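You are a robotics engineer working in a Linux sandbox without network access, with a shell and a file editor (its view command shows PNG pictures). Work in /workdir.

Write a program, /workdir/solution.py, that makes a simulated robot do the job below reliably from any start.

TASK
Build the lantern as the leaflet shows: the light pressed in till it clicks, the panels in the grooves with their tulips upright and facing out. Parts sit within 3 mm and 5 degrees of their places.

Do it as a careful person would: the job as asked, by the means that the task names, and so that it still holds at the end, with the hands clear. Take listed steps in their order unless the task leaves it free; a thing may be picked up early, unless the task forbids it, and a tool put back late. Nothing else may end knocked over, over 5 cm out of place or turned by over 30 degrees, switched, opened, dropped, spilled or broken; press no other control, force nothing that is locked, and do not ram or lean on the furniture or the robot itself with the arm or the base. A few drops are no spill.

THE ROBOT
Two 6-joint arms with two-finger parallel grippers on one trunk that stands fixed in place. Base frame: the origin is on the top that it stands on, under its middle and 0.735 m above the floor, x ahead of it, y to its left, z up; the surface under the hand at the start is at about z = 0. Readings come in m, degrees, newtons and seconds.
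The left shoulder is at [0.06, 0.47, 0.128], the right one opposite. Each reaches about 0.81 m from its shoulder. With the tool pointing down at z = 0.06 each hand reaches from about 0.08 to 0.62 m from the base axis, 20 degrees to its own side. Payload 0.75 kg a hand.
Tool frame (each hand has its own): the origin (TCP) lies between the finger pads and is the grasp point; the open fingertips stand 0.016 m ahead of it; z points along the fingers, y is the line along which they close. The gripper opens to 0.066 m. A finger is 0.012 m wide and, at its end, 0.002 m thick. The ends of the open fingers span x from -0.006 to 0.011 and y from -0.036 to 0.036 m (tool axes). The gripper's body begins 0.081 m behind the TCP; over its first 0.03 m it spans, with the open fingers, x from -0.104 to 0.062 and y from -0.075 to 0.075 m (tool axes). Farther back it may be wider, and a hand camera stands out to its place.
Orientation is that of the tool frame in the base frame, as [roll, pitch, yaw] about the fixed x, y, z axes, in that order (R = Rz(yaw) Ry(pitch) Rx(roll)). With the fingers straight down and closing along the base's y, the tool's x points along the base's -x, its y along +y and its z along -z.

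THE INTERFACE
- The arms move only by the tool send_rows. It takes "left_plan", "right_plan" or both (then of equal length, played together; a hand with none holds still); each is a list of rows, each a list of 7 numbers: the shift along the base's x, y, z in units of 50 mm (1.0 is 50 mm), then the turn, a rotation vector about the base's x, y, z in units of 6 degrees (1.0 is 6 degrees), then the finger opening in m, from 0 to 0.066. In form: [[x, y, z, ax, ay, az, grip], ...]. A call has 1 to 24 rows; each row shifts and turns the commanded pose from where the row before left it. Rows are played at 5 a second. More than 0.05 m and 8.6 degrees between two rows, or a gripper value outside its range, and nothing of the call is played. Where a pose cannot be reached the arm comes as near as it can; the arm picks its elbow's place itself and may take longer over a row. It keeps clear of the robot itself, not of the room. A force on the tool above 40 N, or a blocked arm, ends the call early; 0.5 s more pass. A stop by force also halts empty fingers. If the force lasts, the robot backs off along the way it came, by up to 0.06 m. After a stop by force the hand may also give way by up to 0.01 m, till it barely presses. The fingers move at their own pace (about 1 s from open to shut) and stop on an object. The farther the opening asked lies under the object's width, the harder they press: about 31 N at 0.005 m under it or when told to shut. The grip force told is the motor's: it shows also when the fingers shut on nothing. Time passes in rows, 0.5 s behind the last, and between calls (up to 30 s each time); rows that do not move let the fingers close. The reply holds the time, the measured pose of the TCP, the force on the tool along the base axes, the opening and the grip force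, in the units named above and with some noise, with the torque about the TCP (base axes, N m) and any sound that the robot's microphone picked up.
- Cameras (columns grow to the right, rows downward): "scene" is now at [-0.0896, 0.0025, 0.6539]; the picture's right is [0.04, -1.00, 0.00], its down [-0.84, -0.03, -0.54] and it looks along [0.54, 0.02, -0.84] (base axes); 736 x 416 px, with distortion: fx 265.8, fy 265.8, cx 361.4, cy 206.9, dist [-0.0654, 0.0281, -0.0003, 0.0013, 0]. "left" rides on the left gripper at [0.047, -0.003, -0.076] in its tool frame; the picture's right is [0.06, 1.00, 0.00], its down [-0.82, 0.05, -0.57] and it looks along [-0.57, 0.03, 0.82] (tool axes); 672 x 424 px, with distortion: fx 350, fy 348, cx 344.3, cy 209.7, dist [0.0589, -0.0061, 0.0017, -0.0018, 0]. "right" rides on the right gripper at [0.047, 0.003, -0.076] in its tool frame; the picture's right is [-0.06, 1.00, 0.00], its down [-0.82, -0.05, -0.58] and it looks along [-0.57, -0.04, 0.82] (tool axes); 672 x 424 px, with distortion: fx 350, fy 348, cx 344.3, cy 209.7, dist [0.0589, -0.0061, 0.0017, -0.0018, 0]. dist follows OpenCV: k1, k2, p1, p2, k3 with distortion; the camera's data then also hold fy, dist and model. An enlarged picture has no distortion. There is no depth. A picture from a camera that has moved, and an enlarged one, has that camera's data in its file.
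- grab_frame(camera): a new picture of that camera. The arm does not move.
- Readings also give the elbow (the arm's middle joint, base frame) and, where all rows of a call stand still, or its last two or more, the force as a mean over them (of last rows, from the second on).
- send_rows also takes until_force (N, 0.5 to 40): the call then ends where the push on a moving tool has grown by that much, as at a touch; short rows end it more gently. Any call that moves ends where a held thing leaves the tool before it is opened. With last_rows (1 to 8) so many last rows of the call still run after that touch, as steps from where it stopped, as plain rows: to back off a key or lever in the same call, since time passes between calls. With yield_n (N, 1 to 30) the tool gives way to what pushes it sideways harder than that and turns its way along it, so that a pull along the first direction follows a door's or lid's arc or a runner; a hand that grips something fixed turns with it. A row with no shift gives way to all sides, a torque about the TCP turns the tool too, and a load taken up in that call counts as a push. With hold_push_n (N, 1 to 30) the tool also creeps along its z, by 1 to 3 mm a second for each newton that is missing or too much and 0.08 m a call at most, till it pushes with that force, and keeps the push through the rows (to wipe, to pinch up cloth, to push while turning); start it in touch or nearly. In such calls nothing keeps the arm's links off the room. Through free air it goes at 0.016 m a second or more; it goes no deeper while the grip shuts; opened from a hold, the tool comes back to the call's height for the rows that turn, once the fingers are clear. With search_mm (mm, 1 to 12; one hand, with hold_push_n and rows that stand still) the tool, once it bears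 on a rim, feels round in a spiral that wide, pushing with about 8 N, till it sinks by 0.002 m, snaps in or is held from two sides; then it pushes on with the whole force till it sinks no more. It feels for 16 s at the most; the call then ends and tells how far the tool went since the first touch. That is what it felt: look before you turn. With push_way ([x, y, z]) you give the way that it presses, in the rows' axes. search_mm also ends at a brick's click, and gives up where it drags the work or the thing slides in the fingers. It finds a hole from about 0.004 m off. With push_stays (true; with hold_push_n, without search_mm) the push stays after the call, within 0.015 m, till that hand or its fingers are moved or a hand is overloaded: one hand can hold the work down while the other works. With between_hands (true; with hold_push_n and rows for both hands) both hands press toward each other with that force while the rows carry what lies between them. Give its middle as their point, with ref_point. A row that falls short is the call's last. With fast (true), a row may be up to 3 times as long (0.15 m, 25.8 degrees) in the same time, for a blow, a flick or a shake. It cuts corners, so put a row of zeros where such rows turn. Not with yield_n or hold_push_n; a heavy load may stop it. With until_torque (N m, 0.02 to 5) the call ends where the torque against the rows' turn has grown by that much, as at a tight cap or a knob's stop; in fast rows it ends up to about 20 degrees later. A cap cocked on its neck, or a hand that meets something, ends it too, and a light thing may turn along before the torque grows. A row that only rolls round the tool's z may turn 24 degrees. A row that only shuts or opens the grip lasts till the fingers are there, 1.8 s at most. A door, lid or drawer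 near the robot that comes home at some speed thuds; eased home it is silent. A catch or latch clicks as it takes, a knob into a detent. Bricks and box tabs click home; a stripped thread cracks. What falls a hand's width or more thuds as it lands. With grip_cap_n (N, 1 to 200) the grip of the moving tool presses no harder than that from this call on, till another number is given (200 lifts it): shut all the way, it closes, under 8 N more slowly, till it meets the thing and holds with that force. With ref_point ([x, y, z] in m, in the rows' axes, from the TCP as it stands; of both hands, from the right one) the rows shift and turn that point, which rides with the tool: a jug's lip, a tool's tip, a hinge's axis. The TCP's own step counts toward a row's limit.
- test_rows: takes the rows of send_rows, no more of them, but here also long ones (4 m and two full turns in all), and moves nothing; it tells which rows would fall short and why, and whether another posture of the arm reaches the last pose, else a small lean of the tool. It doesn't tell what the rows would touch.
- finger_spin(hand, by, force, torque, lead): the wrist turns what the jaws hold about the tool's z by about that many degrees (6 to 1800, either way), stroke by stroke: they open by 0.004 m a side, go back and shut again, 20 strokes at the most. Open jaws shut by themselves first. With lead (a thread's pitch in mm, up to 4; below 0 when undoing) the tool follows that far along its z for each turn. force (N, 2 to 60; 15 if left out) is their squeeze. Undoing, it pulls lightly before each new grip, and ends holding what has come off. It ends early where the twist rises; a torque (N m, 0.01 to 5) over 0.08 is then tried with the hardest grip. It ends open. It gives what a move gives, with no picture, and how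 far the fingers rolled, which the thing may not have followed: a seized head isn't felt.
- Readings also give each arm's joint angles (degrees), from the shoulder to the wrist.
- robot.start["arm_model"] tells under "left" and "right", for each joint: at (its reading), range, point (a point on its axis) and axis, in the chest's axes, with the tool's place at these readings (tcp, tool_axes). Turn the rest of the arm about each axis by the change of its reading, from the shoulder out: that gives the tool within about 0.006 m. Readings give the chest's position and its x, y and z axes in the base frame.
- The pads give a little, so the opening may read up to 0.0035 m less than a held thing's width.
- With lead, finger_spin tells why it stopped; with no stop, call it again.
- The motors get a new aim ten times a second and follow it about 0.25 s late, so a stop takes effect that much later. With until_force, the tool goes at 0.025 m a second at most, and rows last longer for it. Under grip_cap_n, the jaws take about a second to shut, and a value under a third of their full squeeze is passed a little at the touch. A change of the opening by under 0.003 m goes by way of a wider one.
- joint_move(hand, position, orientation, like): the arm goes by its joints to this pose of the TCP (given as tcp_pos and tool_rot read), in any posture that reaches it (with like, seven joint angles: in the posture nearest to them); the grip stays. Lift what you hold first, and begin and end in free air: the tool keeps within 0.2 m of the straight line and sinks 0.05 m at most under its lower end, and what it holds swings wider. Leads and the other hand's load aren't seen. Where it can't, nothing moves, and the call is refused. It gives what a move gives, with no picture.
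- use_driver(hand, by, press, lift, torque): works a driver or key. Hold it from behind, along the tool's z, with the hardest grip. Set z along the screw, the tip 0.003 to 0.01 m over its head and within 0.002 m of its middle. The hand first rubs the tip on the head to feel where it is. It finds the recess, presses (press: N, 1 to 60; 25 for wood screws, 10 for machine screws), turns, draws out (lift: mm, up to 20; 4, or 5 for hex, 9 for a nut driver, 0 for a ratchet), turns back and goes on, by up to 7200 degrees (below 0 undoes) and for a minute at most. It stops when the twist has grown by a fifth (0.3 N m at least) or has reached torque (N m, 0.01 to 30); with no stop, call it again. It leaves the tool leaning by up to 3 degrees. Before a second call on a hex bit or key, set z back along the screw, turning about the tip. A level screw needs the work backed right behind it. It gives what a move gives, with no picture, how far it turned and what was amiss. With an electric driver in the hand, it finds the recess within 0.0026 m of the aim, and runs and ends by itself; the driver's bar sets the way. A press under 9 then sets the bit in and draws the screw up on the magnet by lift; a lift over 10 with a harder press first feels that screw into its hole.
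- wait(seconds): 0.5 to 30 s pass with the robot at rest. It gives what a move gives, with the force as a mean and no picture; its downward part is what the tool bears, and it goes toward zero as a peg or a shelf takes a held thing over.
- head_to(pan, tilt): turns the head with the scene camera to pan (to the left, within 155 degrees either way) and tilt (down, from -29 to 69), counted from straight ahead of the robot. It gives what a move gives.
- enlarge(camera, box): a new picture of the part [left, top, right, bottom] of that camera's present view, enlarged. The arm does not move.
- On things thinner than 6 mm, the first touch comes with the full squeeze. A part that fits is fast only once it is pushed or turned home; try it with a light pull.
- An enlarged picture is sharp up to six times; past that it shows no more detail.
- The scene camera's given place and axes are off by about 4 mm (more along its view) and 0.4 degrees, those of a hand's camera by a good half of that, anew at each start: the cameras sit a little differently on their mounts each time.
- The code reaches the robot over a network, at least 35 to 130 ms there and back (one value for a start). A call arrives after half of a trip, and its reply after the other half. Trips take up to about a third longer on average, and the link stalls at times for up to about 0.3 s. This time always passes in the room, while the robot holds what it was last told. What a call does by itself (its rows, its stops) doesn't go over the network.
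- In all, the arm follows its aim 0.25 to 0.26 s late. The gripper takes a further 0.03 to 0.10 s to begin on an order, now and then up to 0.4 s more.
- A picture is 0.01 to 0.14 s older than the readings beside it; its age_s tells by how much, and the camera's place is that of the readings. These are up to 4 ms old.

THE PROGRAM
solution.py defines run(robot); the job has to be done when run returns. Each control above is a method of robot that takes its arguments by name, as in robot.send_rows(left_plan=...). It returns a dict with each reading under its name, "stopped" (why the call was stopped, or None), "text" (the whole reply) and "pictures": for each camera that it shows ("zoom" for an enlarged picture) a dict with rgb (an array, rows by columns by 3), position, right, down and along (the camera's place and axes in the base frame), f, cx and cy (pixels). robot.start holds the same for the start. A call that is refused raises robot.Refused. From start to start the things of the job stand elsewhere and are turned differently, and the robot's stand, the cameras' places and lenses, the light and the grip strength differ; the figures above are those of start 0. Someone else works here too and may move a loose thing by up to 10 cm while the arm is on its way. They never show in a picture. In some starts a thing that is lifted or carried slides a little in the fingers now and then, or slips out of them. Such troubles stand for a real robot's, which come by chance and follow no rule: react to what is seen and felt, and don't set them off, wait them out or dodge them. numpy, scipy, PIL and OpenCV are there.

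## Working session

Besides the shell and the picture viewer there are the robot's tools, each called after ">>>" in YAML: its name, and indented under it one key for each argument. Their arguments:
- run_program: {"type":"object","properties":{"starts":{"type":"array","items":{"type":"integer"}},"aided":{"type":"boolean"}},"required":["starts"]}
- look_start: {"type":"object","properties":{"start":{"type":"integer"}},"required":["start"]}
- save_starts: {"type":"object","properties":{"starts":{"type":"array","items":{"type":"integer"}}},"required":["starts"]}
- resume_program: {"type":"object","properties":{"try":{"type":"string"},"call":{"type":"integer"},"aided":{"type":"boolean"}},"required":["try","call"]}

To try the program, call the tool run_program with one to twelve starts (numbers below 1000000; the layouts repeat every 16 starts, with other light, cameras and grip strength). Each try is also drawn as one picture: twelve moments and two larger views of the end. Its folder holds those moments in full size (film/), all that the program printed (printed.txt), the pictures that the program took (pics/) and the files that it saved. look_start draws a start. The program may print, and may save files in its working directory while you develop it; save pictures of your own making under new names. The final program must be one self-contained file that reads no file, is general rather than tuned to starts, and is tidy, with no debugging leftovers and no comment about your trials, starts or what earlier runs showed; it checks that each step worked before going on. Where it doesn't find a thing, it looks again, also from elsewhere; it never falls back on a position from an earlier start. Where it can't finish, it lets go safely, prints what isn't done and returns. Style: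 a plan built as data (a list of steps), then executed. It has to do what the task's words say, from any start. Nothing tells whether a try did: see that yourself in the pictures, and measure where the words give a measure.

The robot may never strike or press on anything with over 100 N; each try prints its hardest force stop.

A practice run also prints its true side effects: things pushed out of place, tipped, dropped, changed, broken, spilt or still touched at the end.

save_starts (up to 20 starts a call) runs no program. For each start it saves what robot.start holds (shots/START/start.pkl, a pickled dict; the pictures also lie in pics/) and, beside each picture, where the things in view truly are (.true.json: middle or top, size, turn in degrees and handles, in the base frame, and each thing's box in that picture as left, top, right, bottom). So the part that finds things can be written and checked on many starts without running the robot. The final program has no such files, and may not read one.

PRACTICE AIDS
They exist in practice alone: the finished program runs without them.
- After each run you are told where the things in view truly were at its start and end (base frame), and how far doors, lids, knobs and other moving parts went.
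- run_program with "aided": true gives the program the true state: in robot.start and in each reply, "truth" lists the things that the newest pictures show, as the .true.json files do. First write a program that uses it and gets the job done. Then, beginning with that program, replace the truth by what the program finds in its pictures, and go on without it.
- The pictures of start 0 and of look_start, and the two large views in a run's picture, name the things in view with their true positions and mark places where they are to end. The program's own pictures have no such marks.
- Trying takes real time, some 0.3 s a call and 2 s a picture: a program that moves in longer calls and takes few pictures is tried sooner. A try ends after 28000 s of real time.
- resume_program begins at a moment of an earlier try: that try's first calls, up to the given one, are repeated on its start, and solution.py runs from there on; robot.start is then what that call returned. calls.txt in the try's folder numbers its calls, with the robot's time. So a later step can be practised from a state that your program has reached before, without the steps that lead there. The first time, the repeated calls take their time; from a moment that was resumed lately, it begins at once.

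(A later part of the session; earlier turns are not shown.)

```bash
cd /workdir && cat src/e_arm.py src/f_rig.py
```

```text
class Trouble(Exception):
    """A step did not work."""


class Calibration:
    """Learns from camera fixes how far the tool truly lies from its reading, as a smooth function of the joints."""

    def __init__(self, chain):
        self.chain, self.joints, self.features, self.errors, self.noises = chain, [], [], [], []
        self.weights = self.inverse = None

    def _features(self, joints):
        """What one standard deviation of each joint offset, sag and mounting error does to the tool."""
        tool, slope = self.chain.jacobian(joints)
        lever = (tool[:3, 3] - self.chain.shoulder) / MM
        lean = np.vstack([np.cross(np.eye(3), lever).T * np.radians(1), np.eye(3)])
        hand, fore, upper = np.hypot(*tool[:2, 2]), *np.sin(np.radians([joints[1] + joints[2], joints[1] + 11]))
        sag = np.column_stack([slope[:, 1] * (upper + 0.6 * fore), slope[:, 2] * fore,
                               slope[:, 3] * slope[2, 3] / 3.5, slope[:, 4] * slope[2, 4] / 3.5, slope[:, 2] * hand])
        own = np.kron(np.diag([1.0, 0.4]), tool[:3, :3])
        return np.hstack([slope * [1.5, 1.5, 2.0, 2.5, 2.5, 3.0], 0.5 * sag, 3.0 * np.eye(6)[:, :3], 0.4 * lean, own])

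    def _covariance(self, joints, features):
        near = np.exp(-0.5 * (((np.array(self.joints) - joints) / [25, 25, 30, 40, 40, 90]) ** 2).sum(1))
        return np.hstack([features @ other.T + share * doubt_of(1.0, tilt=0.3)
                          for other, share in zip(self.features, near)])

    def add(self, joints, error, noise):
        """Takes in a fix, in place of earlier ones from the same posture."""
        keep = [np.abs(known - joints).max() > 2.5 for known in self.joints]
        for values in (self.joints, self.features, self.errors, self.noises):
            values[:] = itertools.compress(values, keep)
        self.joints.append(joints)
        self.features.append(self._features(joints))
        self.errors.append(error)
        self.noises.append(noise + doubt_of(0.4, tilt=0.15))
        total = np.vstack([self._covariance(*known) for known in zip(self.joints, self.features)])
        for k, block in enumerate(self.noises):
            total[6 * k:6 * k + 6, 6 * k:6 * k + 6] += block
        self.inverse = np.linalg.inv(total)
        self.weights = self.inverse @ np.concatenate(self.errors)

    def error(self, joints):
        return self._covariance(joints, self._features(joints)) @ self.weights if self.joints else np.zeros(6)

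    def doubt(self, joints):
        features = self._features(joints)
        doubt = features @ features.T + doubt_of(1.2, tilt=0.36)
        if self.joints:
            shared = self._covariance(joints, features)
            doubt -= shared @ self.inverse @ shared.T
        return doubt


class Lag:
    """Learns how far each joint's aim has to lead it (degrees), for the weight on it and for its friction."""

    def __init__(self, chain):
        self.chain = chain
        self.weights = np.array([[0, 0.2, 0, 0], [1.55, 0.14, 0.77, 0], [1.55, 0.14, 0.77, 0],
                                 [3, 0.12, 1.5, 0], [3, 0.08, 1.5, 0], [0, 0.3, 0, 0]], float)
        self.doubts = [np.diag([slope, 0.07, 0.4 * slope, 0.1]) ** 2 for slope in (0.4, 0.4, 0.4, 3, 3, 3)]

    def _features(self, joints, way):
        tool, points, axes, _ = self.chain.links(joints)
        masses = ((2, 0.5, points[2]), (3, 0.75, (points[2] + points[4]) / 2), (6, 0.9, apply(tool, (0, 0, -0.11))))
        moment = sum(mass * np.cross(axes, centre - points)[:, 2] * (np.arange(6) < count) for count, mass, centre in masses)
        return np.column_stack([moment, way, way * np.abs(moment), np.ones(6)])

    def lead(self, joints, way):
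        return (self._features(joints, way) * self.weights).sum(1)

    def learn(self, joints, way, lead, which):
        for k, features in enumerate(self._features(joints, way)):
            if which[k]:
                self.doubts[k][3, 3] += 0.025 ** 2
                gain = self.doubts[k] @ features / (features @ self.doubts[k] @ features + 0.14 ** 2)
                self.weights[k] += gain * np.clip(lead[k] - features @ self.weights[k], -0.5, 0.5)
                self.doubts[k] -= np.outer(gain, features @ self.doubts[k])


class Arm:
    """One arm: its readings, where its tool truly is, and how it is moved."""
    OPEN = 0.066
    ELBOW = np.array(list(itertools.product((-15, 80), (-58, 58), (320,)))) * MM  # its corners on the upper arm

    def __init__(self, rig, side):
        start = rig.robot.start
        self.rig, self.side = rig, side
        self.chain = Chain(start["arm_model"][side], np.array(start["chest position"]))
        self.calibration, self.lag = Calibration(self.chain), Lag(self.chain)
        self.read(start)
        self.aim, self.grip = self.joints, self.OPEN
        self.told_mount = self.mount = inverse(self.chain.forward(self.joints)) @ View(start["pictures"][side]).told
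        self.load = self.hold = None  # the part in the fingers, and its pose in the tool's axes
        self.standpoint = None  # the posture of the last fix, and the hand as it was seen there

    def read(self, reply):
        """Takes in a reply; the joint angles are sharpened with the finer readings of the tool and the elbow."""
        value = {name: np.array(reply[f"{self.side}_{name}"], float)
                 for name in ("joint angles", "tcp_pos", "tool_rot", "elbow", "force", "opening")}
        joints = value["joint angles"][self.chain.moving]
        tool, slope = self.chain.jacobian(joints)
        _, points, axes, _ = self.chain.links(joints)
        elbow = np.cross(axes, points[2] - points).T * np.radians(1) / MM * [1, 1, 0, 0, 0, 0]
        told = pose(value["tcp_pos"], Rotation.from_euler("xyz", value["tool_rot"], degrees=True).as_matrix())
        weights = np.repeat([10, 20, 4, 20, 20], 3)
        misses = np.r_[gap(tool, told), (value["elbow"] - points[2]) / MM, np.zeros(6)]
        self.joints = joints + np.linalg.lstsq(np.vstack([slope, elbow, np.eye(6)]) * weights[:, None],
                                               misses * weights, rcond=None)[0]
        self.force, self.opening = value["force"], float(value["opening"])

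    def tool_at(self, joints):
        return nudged(self.chain.forward(joints), self.calibration.error(joints))

    @property
    def tool(self):
        return self.tool_at(self.joints)

    def joints_for(self, target, near=None):
        """The joint readings at which the tool truly is at the target, or None."""
        joints = self.joints if near is None else near
        for _ in range(3):
            joints = self.chain.nearest(nudged(target, -self.calibration.error(joints)), joints)
            if joints is None:
                return None
        return joints

    def line(self, joints, target, step=0.015):
        """The postures along the straight way from a posture to the target, or None where the arm can't follow."""
        start = self.tool_at(joints)
        way = gap(start, target)
        count = int(max(norm(way[:3]) * MM / step, norm(way[3:]) / 5)) + 1
        path = [joints]
        for k in range(count):
            path.append(self.joints_for(nudged(start, way * (k + 1) / count), path[-1]))
            if path[-1] is None or np.abs(path[-1] - path[-2]).max() > 25:
                return None
        return path[1:]

    def bodies(self, joints=None):
        """The hand and the links, as things that hide or are in the way."""
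        joints = self.joints if joints is None else joints
        _, points, _, rotations = self.chain.links(joints)
        tool = self.tool_at(joints)
        bodies = [Body("hand", hand_shape(self.opening), tool)]
        for low, high, where in (((-30, -30, -140), (30, 30, -215), tool),
                                 ((-28, -38, -30), (28, 38, 320), pose(points[2], rotations[2])),
                                 ((-30, -50, 0), (60, 50, 330), pose(points[1], rotations[1])),
                                 ((-55, -65, -128), (55, 65, 30), pose(points[1], rotations[0]))):
            bodies.append(Body("link", Shape(), where))
            bodies[-1].shape.solid(low, high)
        return bodies

    def play(self, path, grip=None, **options):
        """Leads the aim through the postures, one to a row; returns the last reply."""
        self.grip = self.grip if grip is None else grip
        poses = [self.chain.forward(joints) for joints in [self.aim, *path]]
        rows = []
        for a, b in zip(poses, poses[1:]):
            step = gap(a, b)
            parts = int(max(norm(step[:3]) / 45, norm(step[3:]) / 8)) + 1
            rows += [[*(step / parts / [50, 50, 50, 6, 6, 6]).tolist(), float(self.grip)]] * parts
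        for first in range(0, len(rows), 24):
            reply = self.rig.call("send_rows", **{f"{self.side}_plan": rows[first:first + 24]}, **options)
            if reply["stopped"]:
                self.aim = self.joints
                return reply
        self.aim = self.joints if "hold_push_n" in options else path[-1]
        return reply

    def wake(self, shift):
        """Shifts the tool by its joints, after which its aim is known exactly."""
        told = shifted(self.chain.forward(self.joints), shift)
        self.aim = self.chain.nearest(told, self.joints)
        like = np.zeros(7)
        like[self.chain.moving] = self.aim
        self.rig.call("joint_move", hand=self.side, position=told[:3, 3].tolist(), like=like.tolist(),
                      orientation=Rotation.from_matrix(told[:3, :3]).as_euler("xyz", degrees=True).tolist())

    def follow(self, path, grip=None, touching=False, **options):
        """Leads the joints through the postures; in free air it then takes the strain off them."""
        way, aims, first = np.zeros(6), [], self.joints
        for last, joints in zip([first, *path], path):
            way = np.clip(0.9 * way + (joints - last) / 0.08, -1, 1)
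            aims.append(joints + self.lag.lead(joints, way))
        rest = [] if touching else [aims[-1], path[-1] + self.lag.lead(path[-1], way * [0.2, 0.2, 0.2, 1, 1, 1])]
        reply = self.play(aims + rest, grip, **options)
        if reply["stopped"] and not touching:
            raise Trouble(f"the {self.side} arm was stopped: {reply['stopped']}")
        if not touching:
            moved = way * (self.joints - [first, *path][max(0, len(path) - 5)])
            self.lag.learn(self.joints, way, aims[-1] - self.joints, (moved > 0.5) | (np.arange(6) > 2))
        return reply

    def path_to(self, target, step=0.015):
        path = self.line(self.joints, target, step)
        if path is None:
            raise Trouble(f"the {self.side} arm can't reach {np.round(target[:3, 3], 3)}")
        return path

    def glide(self, path, grip=None):
        """Follows the postures through free air, slowing down at the end."""
        before = [self.joints, *path][-2]
        self.follow([*path[:-1], before + 0.65 * (path[-1] - before), path[-1]], grip)

    def move(self, target, step=0.015, grip=None):
        self.glide(self.path_to(target, step), grip)

    def solve(self, joints, target, point, free, leeway):
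        """The change of the free joints that best takes a point (tool axes) to the target, and what is left over,
        joint scatter included; leeway says how much each of the six misses (mm, degrees) matters."""
        tool, offset = self.tool_at(joints), pose(point)
        slope = self.chain.jacobian(joints)[1]
        slope[:3] += np.cross(slope[3:].T, tool[:3, :3] @ point).T * np.radians(1) / MM
        slope, miss = slope[:, free] / np.array(leeway)[:, None], gap(tool @ offset, target @ offset) / leeway
        change = np.zeros(6)
        change[free] = np.linalg.lstsq(np.vstack([slope, 0.15 * np.eye(len(free))]), np.r_[miss, np.zeros(len(free))], rcond=None)[0]
        return change, norm(miss - slope @ change[free]) ** 2 + norm(0.15 * slope) ** 2

    def trim(self, target, point=(0, 0, 0), leeway=(0.8, 0.8, 1.5, 0.8, 0.8, 0.8), tries=5):
        """Corrects the pose till it is within leeway, leaving the big joints, which stick, alone where it can;
        returns how far the point is still off."""
        for _ in range(tries):
            if np.abs(gap(self.tool @ pose(point), target @ pose(point)) / leeway).max() < 1:
                break
            choices = [self.solve(self.joints, target, point, [*big, 3, 4, 5], leeway)
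                       for count in range(4) for big in itertools.combinations(range(3), count)]
            change = min(choices, key=lambda choice: choice[1] - 0.5 * np.count_nonzero(np.abs(choice[0][:3]) > 0.25))[0]
            self.follow([self.joints + change])
        return norm(apply(self.tool, point) - apply(target, point))

    def swing(self, joints, height):
        """The change of the shoulder alone that raises the tool by about this height."""
        return np.eye(6)[1] * height / MM / self.chain.jacobian(joints)[1][2, 1]

    def stab(self, target, point, depth, leeway):
        """Aims with the wrist, then lowers the point through the target with the shoulder alone."""
        landing = self.joints
        for _ in range(2):
            landing = landing + self.solve(landing, target, point, [1, 3, 4, 5], leeway)[0]
        start, end = np.where(np.arange(6) == 1, self.joints, landing), landing - self.swing(landing, depth)
        self.follow(list(np.linspace(start, end, int(abs(end[1] - start[1]) / 0.3) + 2)), touching=True)

    def set_grip(self, opening, **options):
        self.play([self.aim] * 2, opening, **options)


# ---------------------------------------------------------------- the robot in its room
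def distance(points, body):
    """How far each point lies outside the body."""
    local = apply(inverse(body.where), points)[:, None]
    beyond = np.maximum(body.shape.solids[:, 0] - local, local - body.shape.solids[:, 1])
    return (np.linalg.norm(np.maximum(beyond, 0), axis=2) + np.minimum(beyond.max(2), 0)).min(1)


class Rig:
    """Both arms, the cameras, and the things as far as they are known."""

    def __init__(self, robot):
        self.robot, self.things, self.heard = robot, [], ""
        self.arms = [Arm(self, "left"), Arm(self, "right")]
        self.lenses = {name: View(picture) for name, picture in robot.start["pictures"].items()}
        self.head = Body("scene camera", where=self.lenses["scene"].told, doubt=doubt_of(5, 7, 0.45))
        mast, foot = Shape(), Shape()
        mast.solid((-90, -45, 0), (60, 45, 60))
        mast.solid((-150, -30, 0), (35, 30, 500))
        foot.solid((-100, -58, 0), (100, 58, 21))
        foot.solid((-70, -41, 0), (70, 41, 170))
        self.fixtures = [Body("mast", mast, pose())] + [Body("foot", foot, pose(arm.chain.shoulder * [1, 1, 0], yaw=yaw))
                                                        for arm in self.arms for yaw in (0, 60, 120)]

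    def call(self, control, **arguments):
        try:
            reply = getattr(self.robot, control)(**arguments)
        except self.robot.Refused as refusal:
            raise Trouble(f"the robot refused {control}: {refusal}") from refusal
        self.heard += "".join(line for line in reply["text"].splitlines() if line.startswith("heard"))
        for arm in self.arms:
            arm.read(reply)
            if arm.load:
                arm.load.where = arm.tool @ arm.hold
        return reply

    def other(self, arm):
        return self.arms[1 - self.arms.index(arm)]

    # pictures
    def turn_head(self, pan, tilt):
        error = inverse(self.lenses["scene"].told) @ self.head.where
        self.call("head_to", pan=pan, tilt=tilt)
        self.call("wait", seconds=0.5)
        self.lenses["scene"] = View(self.robot.grab_frame(camera="scene")["pictures"]["scene"])
        self.head.where = self.lenses["scene"].told @ error

    def window(self, camera, place, points):
        """The part of a camera's picture that shows the points, or None if that is most of it."""
        lens = self.lenses[camera]
        pixels = np.clip(lens.pixels_of(apply(inverse(place), points)), 0, lens.size)
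        half = lens.size / 2 * max(1 / 6, (np.ptp(pixels, axis=0) / lens.size).max())
        middle = np.clip((pixels.min(0) + pixels.max(0)) / 2, half, lens.size - half)
        return np.r_[middle - half, middle + half].round().astype(int).tolist() if half[0] < 0.36 * lens.size[0] else None

    def _picture(self, camera, place, points):
        box = None if points is None else self.window(camera, place, points)
        if box:
            return self.robot.enlarge(camera=camera, box=box)["pictures"]["zoom"]
        return self.robot.grab_frame(camera=camera)["pictures"][camera]

    def scene_view(self, points):
        return View(self._picture("scene", self.head.where, points), self.head,
                    blockers=[body for arm in self.arms for body in arm.bodies()])

    def hand_view(self, arm, points=None, carrier=None):
        """A view from the arm's camera; the carrier is its hand, shared by views from one standpoint."""
        if carrier is None:
            carrier = Body(arm.side, hand_shape(arm.opening), arm.tool, arm.calibration.doubt(arm.joints))
        picture = self._picture(arm.side, carrier.where @ arm.mount, points)
        return View(picture, carrier, arm.mount, [carrier, *self.other(arm).bodies()])

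    # moving without touching
    def clearance(self, arm, path, opening=None, load=None, spare=(), enough=0.03, alone=False):
        """The least distance, along the postures, from the arm and its load (a shape and its hold) to all else."""
        skin = hand_shape(arm.opening if opening is None else opening).skin()
        if load:
            skin = np.vstack([skin, apply(load[1], load[0].skin())])
        obstacles = [body for body in self.things + self.fixtures if body not in spare and body is not arm.load]
        obstacles += [] if alone else self.other(arm).bodies()
        spans = [apply(body.where, body.shape.corners()) for body in obstacles]
        error, least = arm.calibration.error(path[len(path) // 2]), enough
        for joints in path:
            told, points, _, rotations = arm.chain.links(joints)
            tool = nudged(told, error if len(path) < 8 else arm.calibration.error(joints))
            hand = np.vstack([apply(tool, skin), apply(pose(points[1], rotations[1]), Arm.ELBOW)])
            links = np.vstack([np.linspace(points[2], points[4], 14), np.linspace(points[4], apply(tool, (0, 0, -0.15)), 3)])
            cloud, radii = np.vstack([hand, links]), np.r_[np.zeros(len(hand)), np.full(len(links), 0.04)]
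            least = min(least, (cloud[:, 2] - radii).min() + 0.008)
            low, high = cloud.min(0) - 0.04 - enough, cloud.max(0) + 0.04 + enough
            for body, span in zip(obstacles, spans):
                if (span.max(0) > low).all() and (span.min(0) < high).all():
                    near = ((cloud > span.min(0) - enough - radii[:, None]) & (cloud < span.max(0) + enough + radii[:, None])).all(1)
                    if near.any():
                        least = min(least, (distance(cloud[near], body) - radii[near]).min())
        return least

    def route(self, arm, goal):
        """Postures that lead the arm to the goal posture clear of everything, or None."""
        load = (arm.load.shape, arm.hold) if arm.load else None
        need = min(0.015, 0.8 * self.clearance(arm, [arm.joints], load=load), 0.8 * self.clearance(arm, [goal], load=load))
        need = min(need, need / 0.8) - 0.001

        def leg(a, b):
            count = int((np.abs(b - a) / [2.5, 3, 3, 5, 5, 7]).max()) + 1
            path = [a + (b - a) * (k + 1) / count for k in range(count)]
            return path if self.clearance(arm, path, load=load, enough=0.016) >= need else None

        def lifted(joints, height):
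            tool = arm.chain.forward(joints)
            inward = unit((arm.chain.shoulder - tool[:3, 3]) * [1, 1, 0])
            for pull in (0.0, 0.03, 0.06, 0.1, 0.15, -0.05):
                found = arm.chain.nearest(shifted(tool, UP * max(0.0, height - tool[2, 3]) + pull * inward), joints, 2.0)
                if found is not None and np.abs(found - joints).max() < 70:
                    return found
            return joints

        random = np.random.default_rng(1)
        plans = [[]] + [vias for height in (0.22, 0.27, 0.32, 0.37) for vias in (
            [lifted(arm.joints, height)], [lifted(goal, height)], [lifted(arm.joints, height), lifted(goal, height)])]
        plans += [[np.clip(lifted(end, 0.3) + random.normal(size=6) * 10, *(arm.chain.range + [4, -4]).T)
                   for end in (arm.joints, goal)] for _ in range(25)]
        for vias in plans:
            path = []
            for a, b in zip([arm.joints, *vias], [*vias, goal]):
                part = leg(a, b)
                if part is None:
                    break
                path += part
            else:
                return path
        return None

    def travel(self, arm, goal, grip=None):
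        if np.abs(goal - arm.joints).max() > 1.0 or grip not in (None, arm.grip):
            path = self.route(arm, goal)
            if path is None:
                raise Trouble(f"the {arm.side} arm has no free way")
            arm.glide(path, grip)

    def park(self, arm):
        self.travel(arm, np.array([5.0, -22.0, 85.0, 0.0, 105.0, 0.0]), None if arm.load else Arm.OPEN)


def around(point, radius, height=None):
    """The corners of a box about a point."""
    height = radius if height is None else height
    return point + np.array(list(itertools.product((-radius, radius), (-radius, radius), (-height, height))))


def extent(body, margin=0.0):
    corners = body.shape.corners()
    return apply(body.where, corners + margin * np.sign(corners - corners.mean(0)))
```

```bash
cd /workdir && cat src/g_eyes.py
```

```text
# ---------------------------------------------------------------- knowing where things are
class Kind:
    """How one kind of thing lies about: the height of its origin (mm), its yaws, and its telling patch of colour."""

    def __init__(self, shape, level, yaws, doubt, least, patch=None):
        self.shape, self.level, self.yaws, self.doubt = shape, level * MM, yaws, doubt
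        self.least, self.patch = least, patch

    def suits(self, view, body):
        """Whether the body has its telling colour, as far as the view shows it."""
        if self.patch is None:
            return True
        rise, radius, colour, least = self.patch
        points = apply(body.where, [(x, y, rise) for x, y in square(0.55 * radius) + square(0.3 * radius)])
        shown = view.shows(points)
        return not shown.all() or np.median(colour(tone(view.colours(view.project(points))))) > least


SEEN = 0.55  # the score from which a fitted shape counts as seen
BASES = ("plinth", "post board", "panel board")
KINDS = {
    "leaflet": Kind(leaflet_shape(), 0, range(-12, 13, 3), doubt_of(8, 3, 0.3, 2), 0.35),
    "plinth": Kind(plinth_shape(), PLINTH_TOP, range(-45, 45, 5), doubt_of(5, 5, 0.3, 3), 0.7),
    "post board": Kind(post_board_shape(True), 0, range(-21, 22, 3), doubt_of(6, 5, 0.3, 2), 0.55),
    "panel board": Kind(panel_board_shape(True), 0, range(-21, 22, 3), doubt_of(6, 5, 0.3, 2), 0.55),
    "frame": Kind(frame_shape(), RAIL_TOP, range(-45, 45, 5), doubt_of(5, 5, 2, 3), 0.7),
    "light": Kind(light_shape(), 5, [0], doubt_of(4, 4, 8, 0), 0.7, (19 * MM, 25 * MM, paleness, 2.0)),
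    "lid": Kind(lid_shape(), 14, range(-45, 45, 10), doubt_of(4, 4, 5, 5), 0.65, (24 * MM, 10.5 * MM, brassiness, 0.6)),
}


class Watcher(Rig):
    """Finds the things in the pictures, and keeps their poses and the arms' calibration up to date."""

    def __init__(self, robot):
        super().__init__(robot)
        self.views = self.match = None  # of the last observation
        self.surveyed, self.missing = False, []

    def thing(self, name):
        return next((body for body in self.things if body.name == name), None)

    def landmarks(self):
        loads = [arm.load for arm in self.arms]
        return [body for body in self.things if body not in loads and body.name != "leaflet"
                and np.trace(body.doubt[:3, :3]) < 9]

    def seat_hand_cameras(self):
        """Finds how each hand camera sits on its gripper, from the fingertips in its picture."""
        for arm in self.arms:
            camera = Body("camera", where=arm.told_mount, doubt=doubt_of(2.2, tilt=0.25))
            views = [View(picture, camera) for picture in (self.robot.start["pictures"][arm.side],
                                                           self._picture(arm.side, None, None))]
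            fingers = Body("fingers", fingertip_shape(Arm.OPEN), np.eye(4))
            search(camera, views, [fingers])
            if Fit(views, [fingers], priors={camera: arm.told_mount}).score(camera) > 0.6:
                arm.mount = camera.where

    def seek(self, name, views, allowed=None, shape=None, least=None):
        """The bodies that the views may show of this kind, best first, each with its score."""
        kind, scenery, found = KINDS[name], self.things, []
        shape, least = shape or kind.shape, least or kind.least
        for view in views:
            if kind.patch:
                rise, radius, colour, _ = kind.patch
                guesses = [(strength, [pose(spot - UP * rise, yaw=yaw) for yaw in kind.yaws])
                           for spot, strength in spots(view, kind.level + rise, radius, colour, scenery, 3)]
            else:
                guesses = [(0.0, [where]) for where in candidates(view, shape, kind.level, kind.yaws, scenery, allowed, 4)]
            for strength, poses in guesses:
                bodies = [Body(name, shape, where, kind.doubt) for where in poses]
                body = max(bodies, key=lambda one: search(one, views, [one], scenery, 2500 // len(poses) + 300))
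                fit = Fit([still(one) for one in views], [body], scenery)
                score = fit.score(body) * min(1.0, fit.count(body) / 30)
                if score > least and all(norm(body.where[:2, 3] - other.where[:2, 3]) > 0.03
                                              for other in scenery if "board" not in other.name):
                    found.append((score + strength, body))
        return sorted(found, key=lambda item: -item[0])

    def find_walls(self, view):
        """Takes the table's right and far edges for walls."""
        for yaw, along in ((-90, np.linspace(0.15, 0.6, 24)), (0, np.r_[-0.56:-0.44:12j, 0.3:0.5:12j])):
            out = np.arange(0.54, 0.9, 2 * MM)
            grid = apply(pose(yaw=yaw), np.stack(np.meshgrid(out, along, [0.0]), -1)[:, :, 0])
            wood = tone(view.colours(view.project(grid)))[..., 1:].sum(2)
            wall = Shape()
            wall.solid((out[4 + np.median(wood[:, :-8] - wood[:, 8:], axis=0).argmax()] / MM, -2000, -100), (2000, 2000, 2000))
            self.fixtures.append(Body("wall", wall, pose(yaw=yaw)))

    def overview(self):
        return [self.scene_view(around(np.array([0.35, y, 0.03]), 0.26, 0.03)) for y in (0.17, -0.35)]

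    def fix(self, arm, without=None):
        """A view from the arm's camera, placed by the landmarks in it (but for those that are left out)."""
        view = self.hand_view(arm)
        hand, marks = view.carrier, [mark for mark in self.landmarks() if mark not in (without or ())]
        best = (-1.0, None, None)
        for count in (0, 4000, 16000)[int(np.trace(hand.doubt[3:, 3:]) > 0.5):]:
            hand.where = arm.tool
            if count:
                search(hand, [view], marks, self.things, count)
            fit = Fit([view], [Body(mark.name, mark.shape, mark.where) for mark in marks], self.things, {hand: arm.tool})
            best = max(best, (fit.score(hand), hand.where, fit), key=lambda item: item[0])
            if best[0] > 0.68 or fit.count(hand) < 30:
                break
        hand.where = best[1] if best[0] > SEEN and best[2].count(hand) >= 30 else arm.tool
        if without is None:
            self.learn(arm, hand, best[2])
        return view

    @staticmethod
    def learn(arm, hand, fit):
        """Adds to the arm's calibration what the pictures of a fit, apart from the prior, tell about its hand."""
        if fit.score(hand) > SEEN and fit.count(hand) > 50:
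            known = np.linalg.inv(fit.doubt(hand))
            noise = np.linalg.inv(known - np.linalg.inv(hand.doubt) + 1e-3 * np.eye(6))
            seen = nudged(arm.tool, noise @ known @ gap(arm.tool, hand.where))
            arm.calibration.add(arm.joints, gap(arm.chain.forward(arm.joints), seen), 3 * noise)
            hand.doubt, arm.standpoint = 4 * fit.doubt(hand) + doubt_of(0.4, tilt=0.15), (arm.joints, hand)

    def standpoints(self, arm, point, ranges=(0.24, 0.28, 0.33), headings=(0, -20, 20, -40, 40), tilts=(15, 0, 30, -15, 45)):
        """Clear postures from which the arm's camera sees the point; headings count from the arm's own bearing."""
        away = point - arm.chain.shoulder
        bearing = np.degrees(np.arctan2(away[1], away[0]))
        load = (arm.load.shape, arm.hold) if arm.load else None
        for heading, tilt, far in itertools.product(headings, tilts, ranges):
            tool = hand_pose((0, 0, 0), bearing + heading, tilt)
            tool[:3, 3] = point - apply(tool, arm.mount[:3, 3] + far * unit([-0.39, 0, 0.92]))
            joints = arm.joints_for(tool, np.array([0, 0, 90, 0, 60, 0]))
            if joints is not None and arm.chain.spare(joints) > 4 and self.clearance(arm, [joints], load=load) > 0.028:
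                yield joints

    def level_scene_camera(self, views):
        """Sets the scene camera right by the things that lie flat on the table, and from then on trusts it."""
        flat = [self.thing(name) for name in BASES]
        priors = {body: pose([*body.where[:2, 3], KINDS[body.name].level], yaw=yaw_of(body.where)) for body in flat}
        for body in flat:
            body.doubt = doubt_of(10, 0.15, 0.05, 3)
        Fit(views, flat, self.things, priors, sigmas=(4.0, 3.0, 1.8, 1.2, 0.9, 0.9))
        self.head.doubt = doubt_of(0)
        for body in flat:
            body.doubt = doubt_of(0.4, 0.15, 0.05, 0.15)

    def play_of(self, body, size):
        """The doubt that comes of the body having moved by about this size (mm, degrees), in the ways that it can."""
        if body.name in BASES:
            return doubt_of(size, 0, 0, 0.5 * size)
        for arm in self.arms:
            if arm.load is body:
                across, closing, along = arm.tool[:3, :3].T
                lever = (body.where[:3, 3] - arm.tool[:3, 3]) / MM
                slides = size * np.array([[*across, 0, 0, 0], [*along, 0, 0, 0], [*np.cross(closing, lever) * np.radians(1), *closing]])
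                return slides.T @ slides + doubt_of(min(size, 2.0), tilt=min(0.6 * size, 1.5))
        return doubt_of(size, tilt=0.7 * size, yaw=0 if body.name == "light" else None)

    def settle(self, body, views):
        """Puts the body where the views show it, looking ever farther from where it should be till it matches."""
        prior, doubt, best = body.where, body.doubt, (-1.0, None, None)
        for wider in (0, 2.5, 6):
            body.where, body.doubt = prior, doubt + self.play_of(body, wider)
            if np.trace(body.doubt) > 2:
                search(body, views, [body], self.things)
            fit = Fit(views, [body], self.things, {body: prior})
            best = max(best, (fit.score(body) - 0.02 * wider, body.where, body.doubt), key=lambda item: item[0])
            if best[0] > 0.7 or fit.count(body) < 25:
                break
        body.where, body.doubt = best[1:]

    def observe(self, targets, arms=(), focus=None, views=()):
        """Fits the targets to new pictures from the scene camera and the given arms; returns each one's score."""
        focus = np.vstack([extent(body, 0.015) for body in targets]) if focus is None else focus
        views = [*views, self.scene_view(focus)]
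        priors, doubts, hands = {body: body.where for body in targets}, {body: body.doubt for body in targets}, {}
        for arm in arms:
            if arm.standpoint and np.abs(arm.standpoint[0] - arm.joints).max() < 0.06:
                views.append(self.hand_view(arm, focus, arm.standpoint[1]))
                continue
            views.append(self.fix(arm, targets))
            hands[arm] = views[-1].carrier
            priors[hands[arm]] = arm.tool
            if self.window(arm.side, views[-1].place, focus):
                views.append(self.hand_view(arm, focus, hands[arm]))
        for body in targets:
            self.settle(body, [still(view) for view in views])
        marks = [mark if mark.name == "plinth" else Body(mark.name, mark.shape, mark.where, mark.doubt)
                 for mark in self.landmarks() if mark not in targets]
        self.views, self.match = views, Fit(views, [*targets, *marks], self.things, priors)
        scores = [self.match.score(body) * min(1.0, self.match.count(body) / 40) for body in targets]
        for body, score in zip(targets, scores):
            if score > SEEN:
                body.doubt = 4 * self.match.doubt(body) + doubt_of(0.3, tilt=0.15)
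            else:
                body.where, body.doubt = priors[body], doubts[body]
        for arm, hand in hands.items():
            self.learn(arm, hand, self.match)
        for arm in self.arms:
            if arm.load in targets:
                arm.hold = inverse(arm.tool) @ arm.load.where
        return scores

    def look_from(self, arm, point, **choices):
        """Takes the arm to where its camera sees the point; tells whether there is such a place."""
        for joints in itertools.islice(self.standpoints(arm, point, **choices), 3):
            if self.route(arm, joints):
                self.travel(arm, joints)
                return True
        return False

    def survey(self):
        """Finds what stands on the table, and learns how the arms' readings err."""
        if self.surveyed:
            return
        self.things = []
        for arm in self.arms:
            arm.wake([-0.015, 0.05 * np.sign(arm.chain.shoulder[1]), max(0.01, 0.27 - arm.tool[2, 3])])
            self.park(arm)
        self.turn_head(0, 55)
        self.seat_hand_cameras()
        self.find_walls(self.lenses["scene"])
        left, right = self.overview()
        for name, views in (("leaflet", [self.lenses["scene"]]), ("plinth", [left, right]),
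                            ("post board", [left]), ("panel board", [right])):
            found = self.seek(name, views) or self.seek(name, [self.scene_view(None), *self.overview()])
            if not found:
                raise Trouble(f"the {name} is nowhere to be seen")
            self.things.append(found[0][1])
        plinth, post_board, panel_board = self.things[1:]
        close = [self.scene_view(extent(body, 0.01)) for body in self.things[1:]]
        self.level_scene_camera(close)
        loose = [self.adopt("frame", close[1:2]), self.adopt("lid", [left, right]), self.adopt("light", [left, right])]
        for arm, board in zip(self.arms, (post_board, panel_board)):
            outward, views = np.sign(arm.chain.shoulder[1]), []
            for share, ranges, headings in ((0.5, (0.33, 0.3, 0.27), (30 * outward, 0)), (1.0, (0.26, 0.22, 0.3), (0, 20, -20)),
                                            (0.0, (0.33, 0.3, 0.36), (0, -20 * outward, 20 * outward))):
                point = (1 - share) * board.where[:3, 3] + share * plinth.where[:3, 3]
                if self.look_from(arm, point + (share == 0) * np.array([-0.04, 0, 0.05]), ranges=ranges, headings=headings):
                    views.append(self.fix(arm))
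            self.park(arm)
            self.single_out(board, views)
        self.surveyed = True
        for name, body, board in zip(("frame", "lid", "light"), loose, (post_board, panel_board, panel_board)):
            if body is None:
                self.missing.append(Body(name, where=board.where))
            elif name != "frame" and not self.confirm(body):
                self.missing.append(body)
        self.find_missing()

    def track(self, base):
        """Follows a base that may have been shifted a little, with all that stands on it; False if it is gone."""
        before, doubt, riders = base.where, base.doubt, self.riders(base)
        found = self.observe([base])[0] > SEEN or self.match.count(base) < 40
        base.doubt = doubt
        if norm(gap(before, base.where)) < 1.2:
            base.where = before
        for rider in riders:
            rider.where = base.where @ inverse(before) @ rider.where
        return found

    def riders(self, base):
        """The things that stand on the base."""
        low, high = base.shape.corners()[[0, -1], :2]
        spots = {body: apply(inverse(base.where), body.where[:3, 3])[:2] for body in self.things
                 if body.name in HANDLING and all(body is not arm.load for arm in self.arms)}
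        return [body for body, spot in spots.items() if (spot > low).all() and (spot < high).all()]

    def relocate(self, base):
        """Finds a base that has been moved far, and takes along what stood on it."""
        before, riders, things = base.where, self.riders(base), self.things
        self.things = [body for body in things if body is not base and body not in riders]
        found = self.seek(base.name, [self.scene_view(around(before[:3, 3], 0.25, 0.05))],
                          lambda spot, slack: norm(spot[:2] - before[:2, 3]) < 0.16 + slack, base.shape, 0.4)
        self.things = things
        if not found:
            raise Trouble(f"the {base.name} is nowhere to be seen")
        where = found[0][1].where
        base.where = pose([*where[:2, 3], before[2, 3]], yaw=yaw_of(before) + wrap(yaw_of(where) - yaw_of(before), 90))
        for rider in riders:
            rider.where = base.where @ inverse(before) @ rider.where
        if not self.track(base):
            raise Trouble(f"the {base.name} is not clearly seen")

    def lose(self, body):
        self.things.remove(body)
        self.missing.append(body)

    def find_missing(self):
        while self.missing:
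            self.find(self.missing[0].name, self.missing[0].where[:3, 3] * [1, 1, 0])
            self.missing.pop(0)

    def review(self, parts):
        """Checks that the bases and these parts are still where they were, and finds again those that are not."""
        for base in map(self.thing, BASES):
            if not self.track(base):
                self.relocate(base)
        for part in parts:
            before, doubt = part.where, part.doubt
            if self.observe([part])[0] > SEEN + 0.1 and norm(gap(before, part.where)) < 2:
                part.where, part.doubt = before, doubt
            elif not self.confirm(part):
                self.missing.append(part)
        self.find_missing()

    def look_at(self, point):
        """Takes the nearer hand that can see the point from above to where it does; returns its arm, or None."""
        for arm in sorted(self.arms, key=lambda one: norm(one.chain.shoulder - point)):
            self.park(self.other(arm))
            if not arm.load and self.look_from(arm, point, ranges=(0.22, 0.26, 0.31), tilts=(20, 5, 35, -15, 50)):
                return arm
        return None

    def confirm(self, body):
        """Looks at a loose thing from close by, and forgets it if it is not there; tells whether it is."""
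        arm = self.look_at(apply(body.where, body.shape.corners().mean(0)))
        body.doubt = body.doubt + self.play_of(body, 1.5)
        if self.observe([body], [arm] if arm else [])[0] < SEEN:
            self.things.remove(body)
        return body in self.things

    def adopt(self, name, views, arms=()):
        """Seeks one more loose thing of a kind in the views and checks it in enlarged ones; returns it, or None."""
        for _, body in self.seek(name, views)[:3]:
            self.things.append(body)
            if self.observe([body], arms)[0] > KINDS[name].least and all(KINDS[name].suits(view, body) for view in views):
                return body
            self.things.remove(body)
        return None

    def find(self, name, near):
        """Looks for a loose thing with the scene camera, then with the hands, first where that camera can't see."""
        for arm in self.arms:
            self.park(arm)
        views = self.overview()
        body = self.adopt(name, views)
        if body and self.confirm(body):
            return body
        grid = np.array(list(itertools.product(np.arange(0.08, 0.75, 0.025), np.arange(-0.7, 0.7, 0.025), [0.03])))
        hope = np.all([distance(grid, other) > 0 for other in self.things + self.fixtures], axis=0)
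        hope = hope * np.exp(-np.linalg.norm(grid - near, axis=1) / 0.2)
        close = np.exp(-0.5 * (np.linalg.norm(grid - grid[:, None], axis=2) / 0.05) ** 2)
        for _ in range(14):
            hope *= np.where(np.any([view.shows(grid, self.things, 25) for view in views], axis=0), 0.15, 1)
            best = (close @ hope * (hope > 0)).argmax()
            hope *= 1 - 0.7 * close[best]
            arm = self.look_at(grid[best])
            if arm:
                views = [self.fix(arm)]
                body = self.adopt(name, views, [arm])
                if body and self.confirm(body):
                    return body
        raise Trouble(f"the {name} is nowhere to be seen")

    def single_out(self, board, views):
        """Makes each post or panel in a board's rack a thing of its own."""
        if board.name == "post board":
            board.shape = post_board_shape()
            parts = [Body("post", post_shape(), board.where @ pose(np.array([x, y, RACK_TOP]) * MM),
                          doubt_of(1, 0.3, 0.3, 1.5)) for x, y in RACK_POSTS]
        else:
            board.shape = panel_board_shape()
            parts = [Body("panel", panel_shape(), board.where @ pose(np.array([x, y, BOARD_TOP]) * MM, turn([0, 3, 0])),
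                          np.diag([0.7, 1.0, 0.3, 0.2, 1.0, 0.4]) ** 2) for x, y in RACK_PANELS]
        self.things += parts
        for _ in range(2):
            self.observe(parts, views=views)
            for part in parts:
                part.where = (by_grooves if part.name == "post" else by_tulip)(part, self.views, self.things)


def face_tones(body, points, normal, views, scenery):
    """For each view that faces these points of a body (mm; rows of points), the tones of the rows that it shows."""
    world = apply(body.where, points * MM)
    for view in views:
        sight = unit(view.place[:3, 3] - world.mean((0, 1)))
        facing = sight @ body.where[:3, :3] @ normal
        shown = view.shows(world.reshape(-1, 3) + 2 * MM * sight, scenery).reshape(world.shape[:2]).all(1)
        if facing > 0.15 and shown.sum() > 3:
            yield facing * shown.mean(), tone(view.colours(view.project(world[shown])))


def by_grooves(post, views, scenery):
    """The post's pose, turned by quarters so that its grooves lie where the pictures show dark lines."""
    strip = np.array([[(10, y, z) for y in (-6, -1.2, 0, 1.2, 6)] for z in np.linspace(12, POST - 8, 16)])
    evidence = np.zeros(4)
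    for k in range(4):
        quarter = turn([0, 0, 90 * k])
        for weight, tones in face_tones(post, strip @ quarter.T, quarter[:, 0], views, scenery):
            dip = np.median(tones[:, [0, 4], 0].min(1) - tones[:, 1:4, 0].min(1))
            evidence[k] += weight * np.clip(dip / 0.08 - 1, -1, 1)
    return post.where @ pose(yaw=90 * (evidence + np.roll(evidence, -1)).argmax())


def by_tulip(panel, views, scenery):
    """The panel's pose, turned by half if the pictures show its red face on the other side."""
    patch = np.array([[(-1.5, y, z)] for y in (-40, -30, 30, 40) for z in np.linspace(70, PANEL_HEIGHT - 6, 6)])
    evidence = 0.0
    for side in (1, -1):
        for weight, tones in face_tones(panel, patch * [side, 1, 1], [-side, 0, 0], views, scenery):
            evidence += side * weight * np.clip(np.median(tones[..., 1]) / 0.13 - 1, -1, 1)
    return panel.where @ pose(yaw=180 * (evidence < 0))


def still(view):
    """The same view with its camera held in place."""
    held = copy.copy(view)
    held.carrier = Body(view.carrier.name, where=view.carrier.where)
    return held
```

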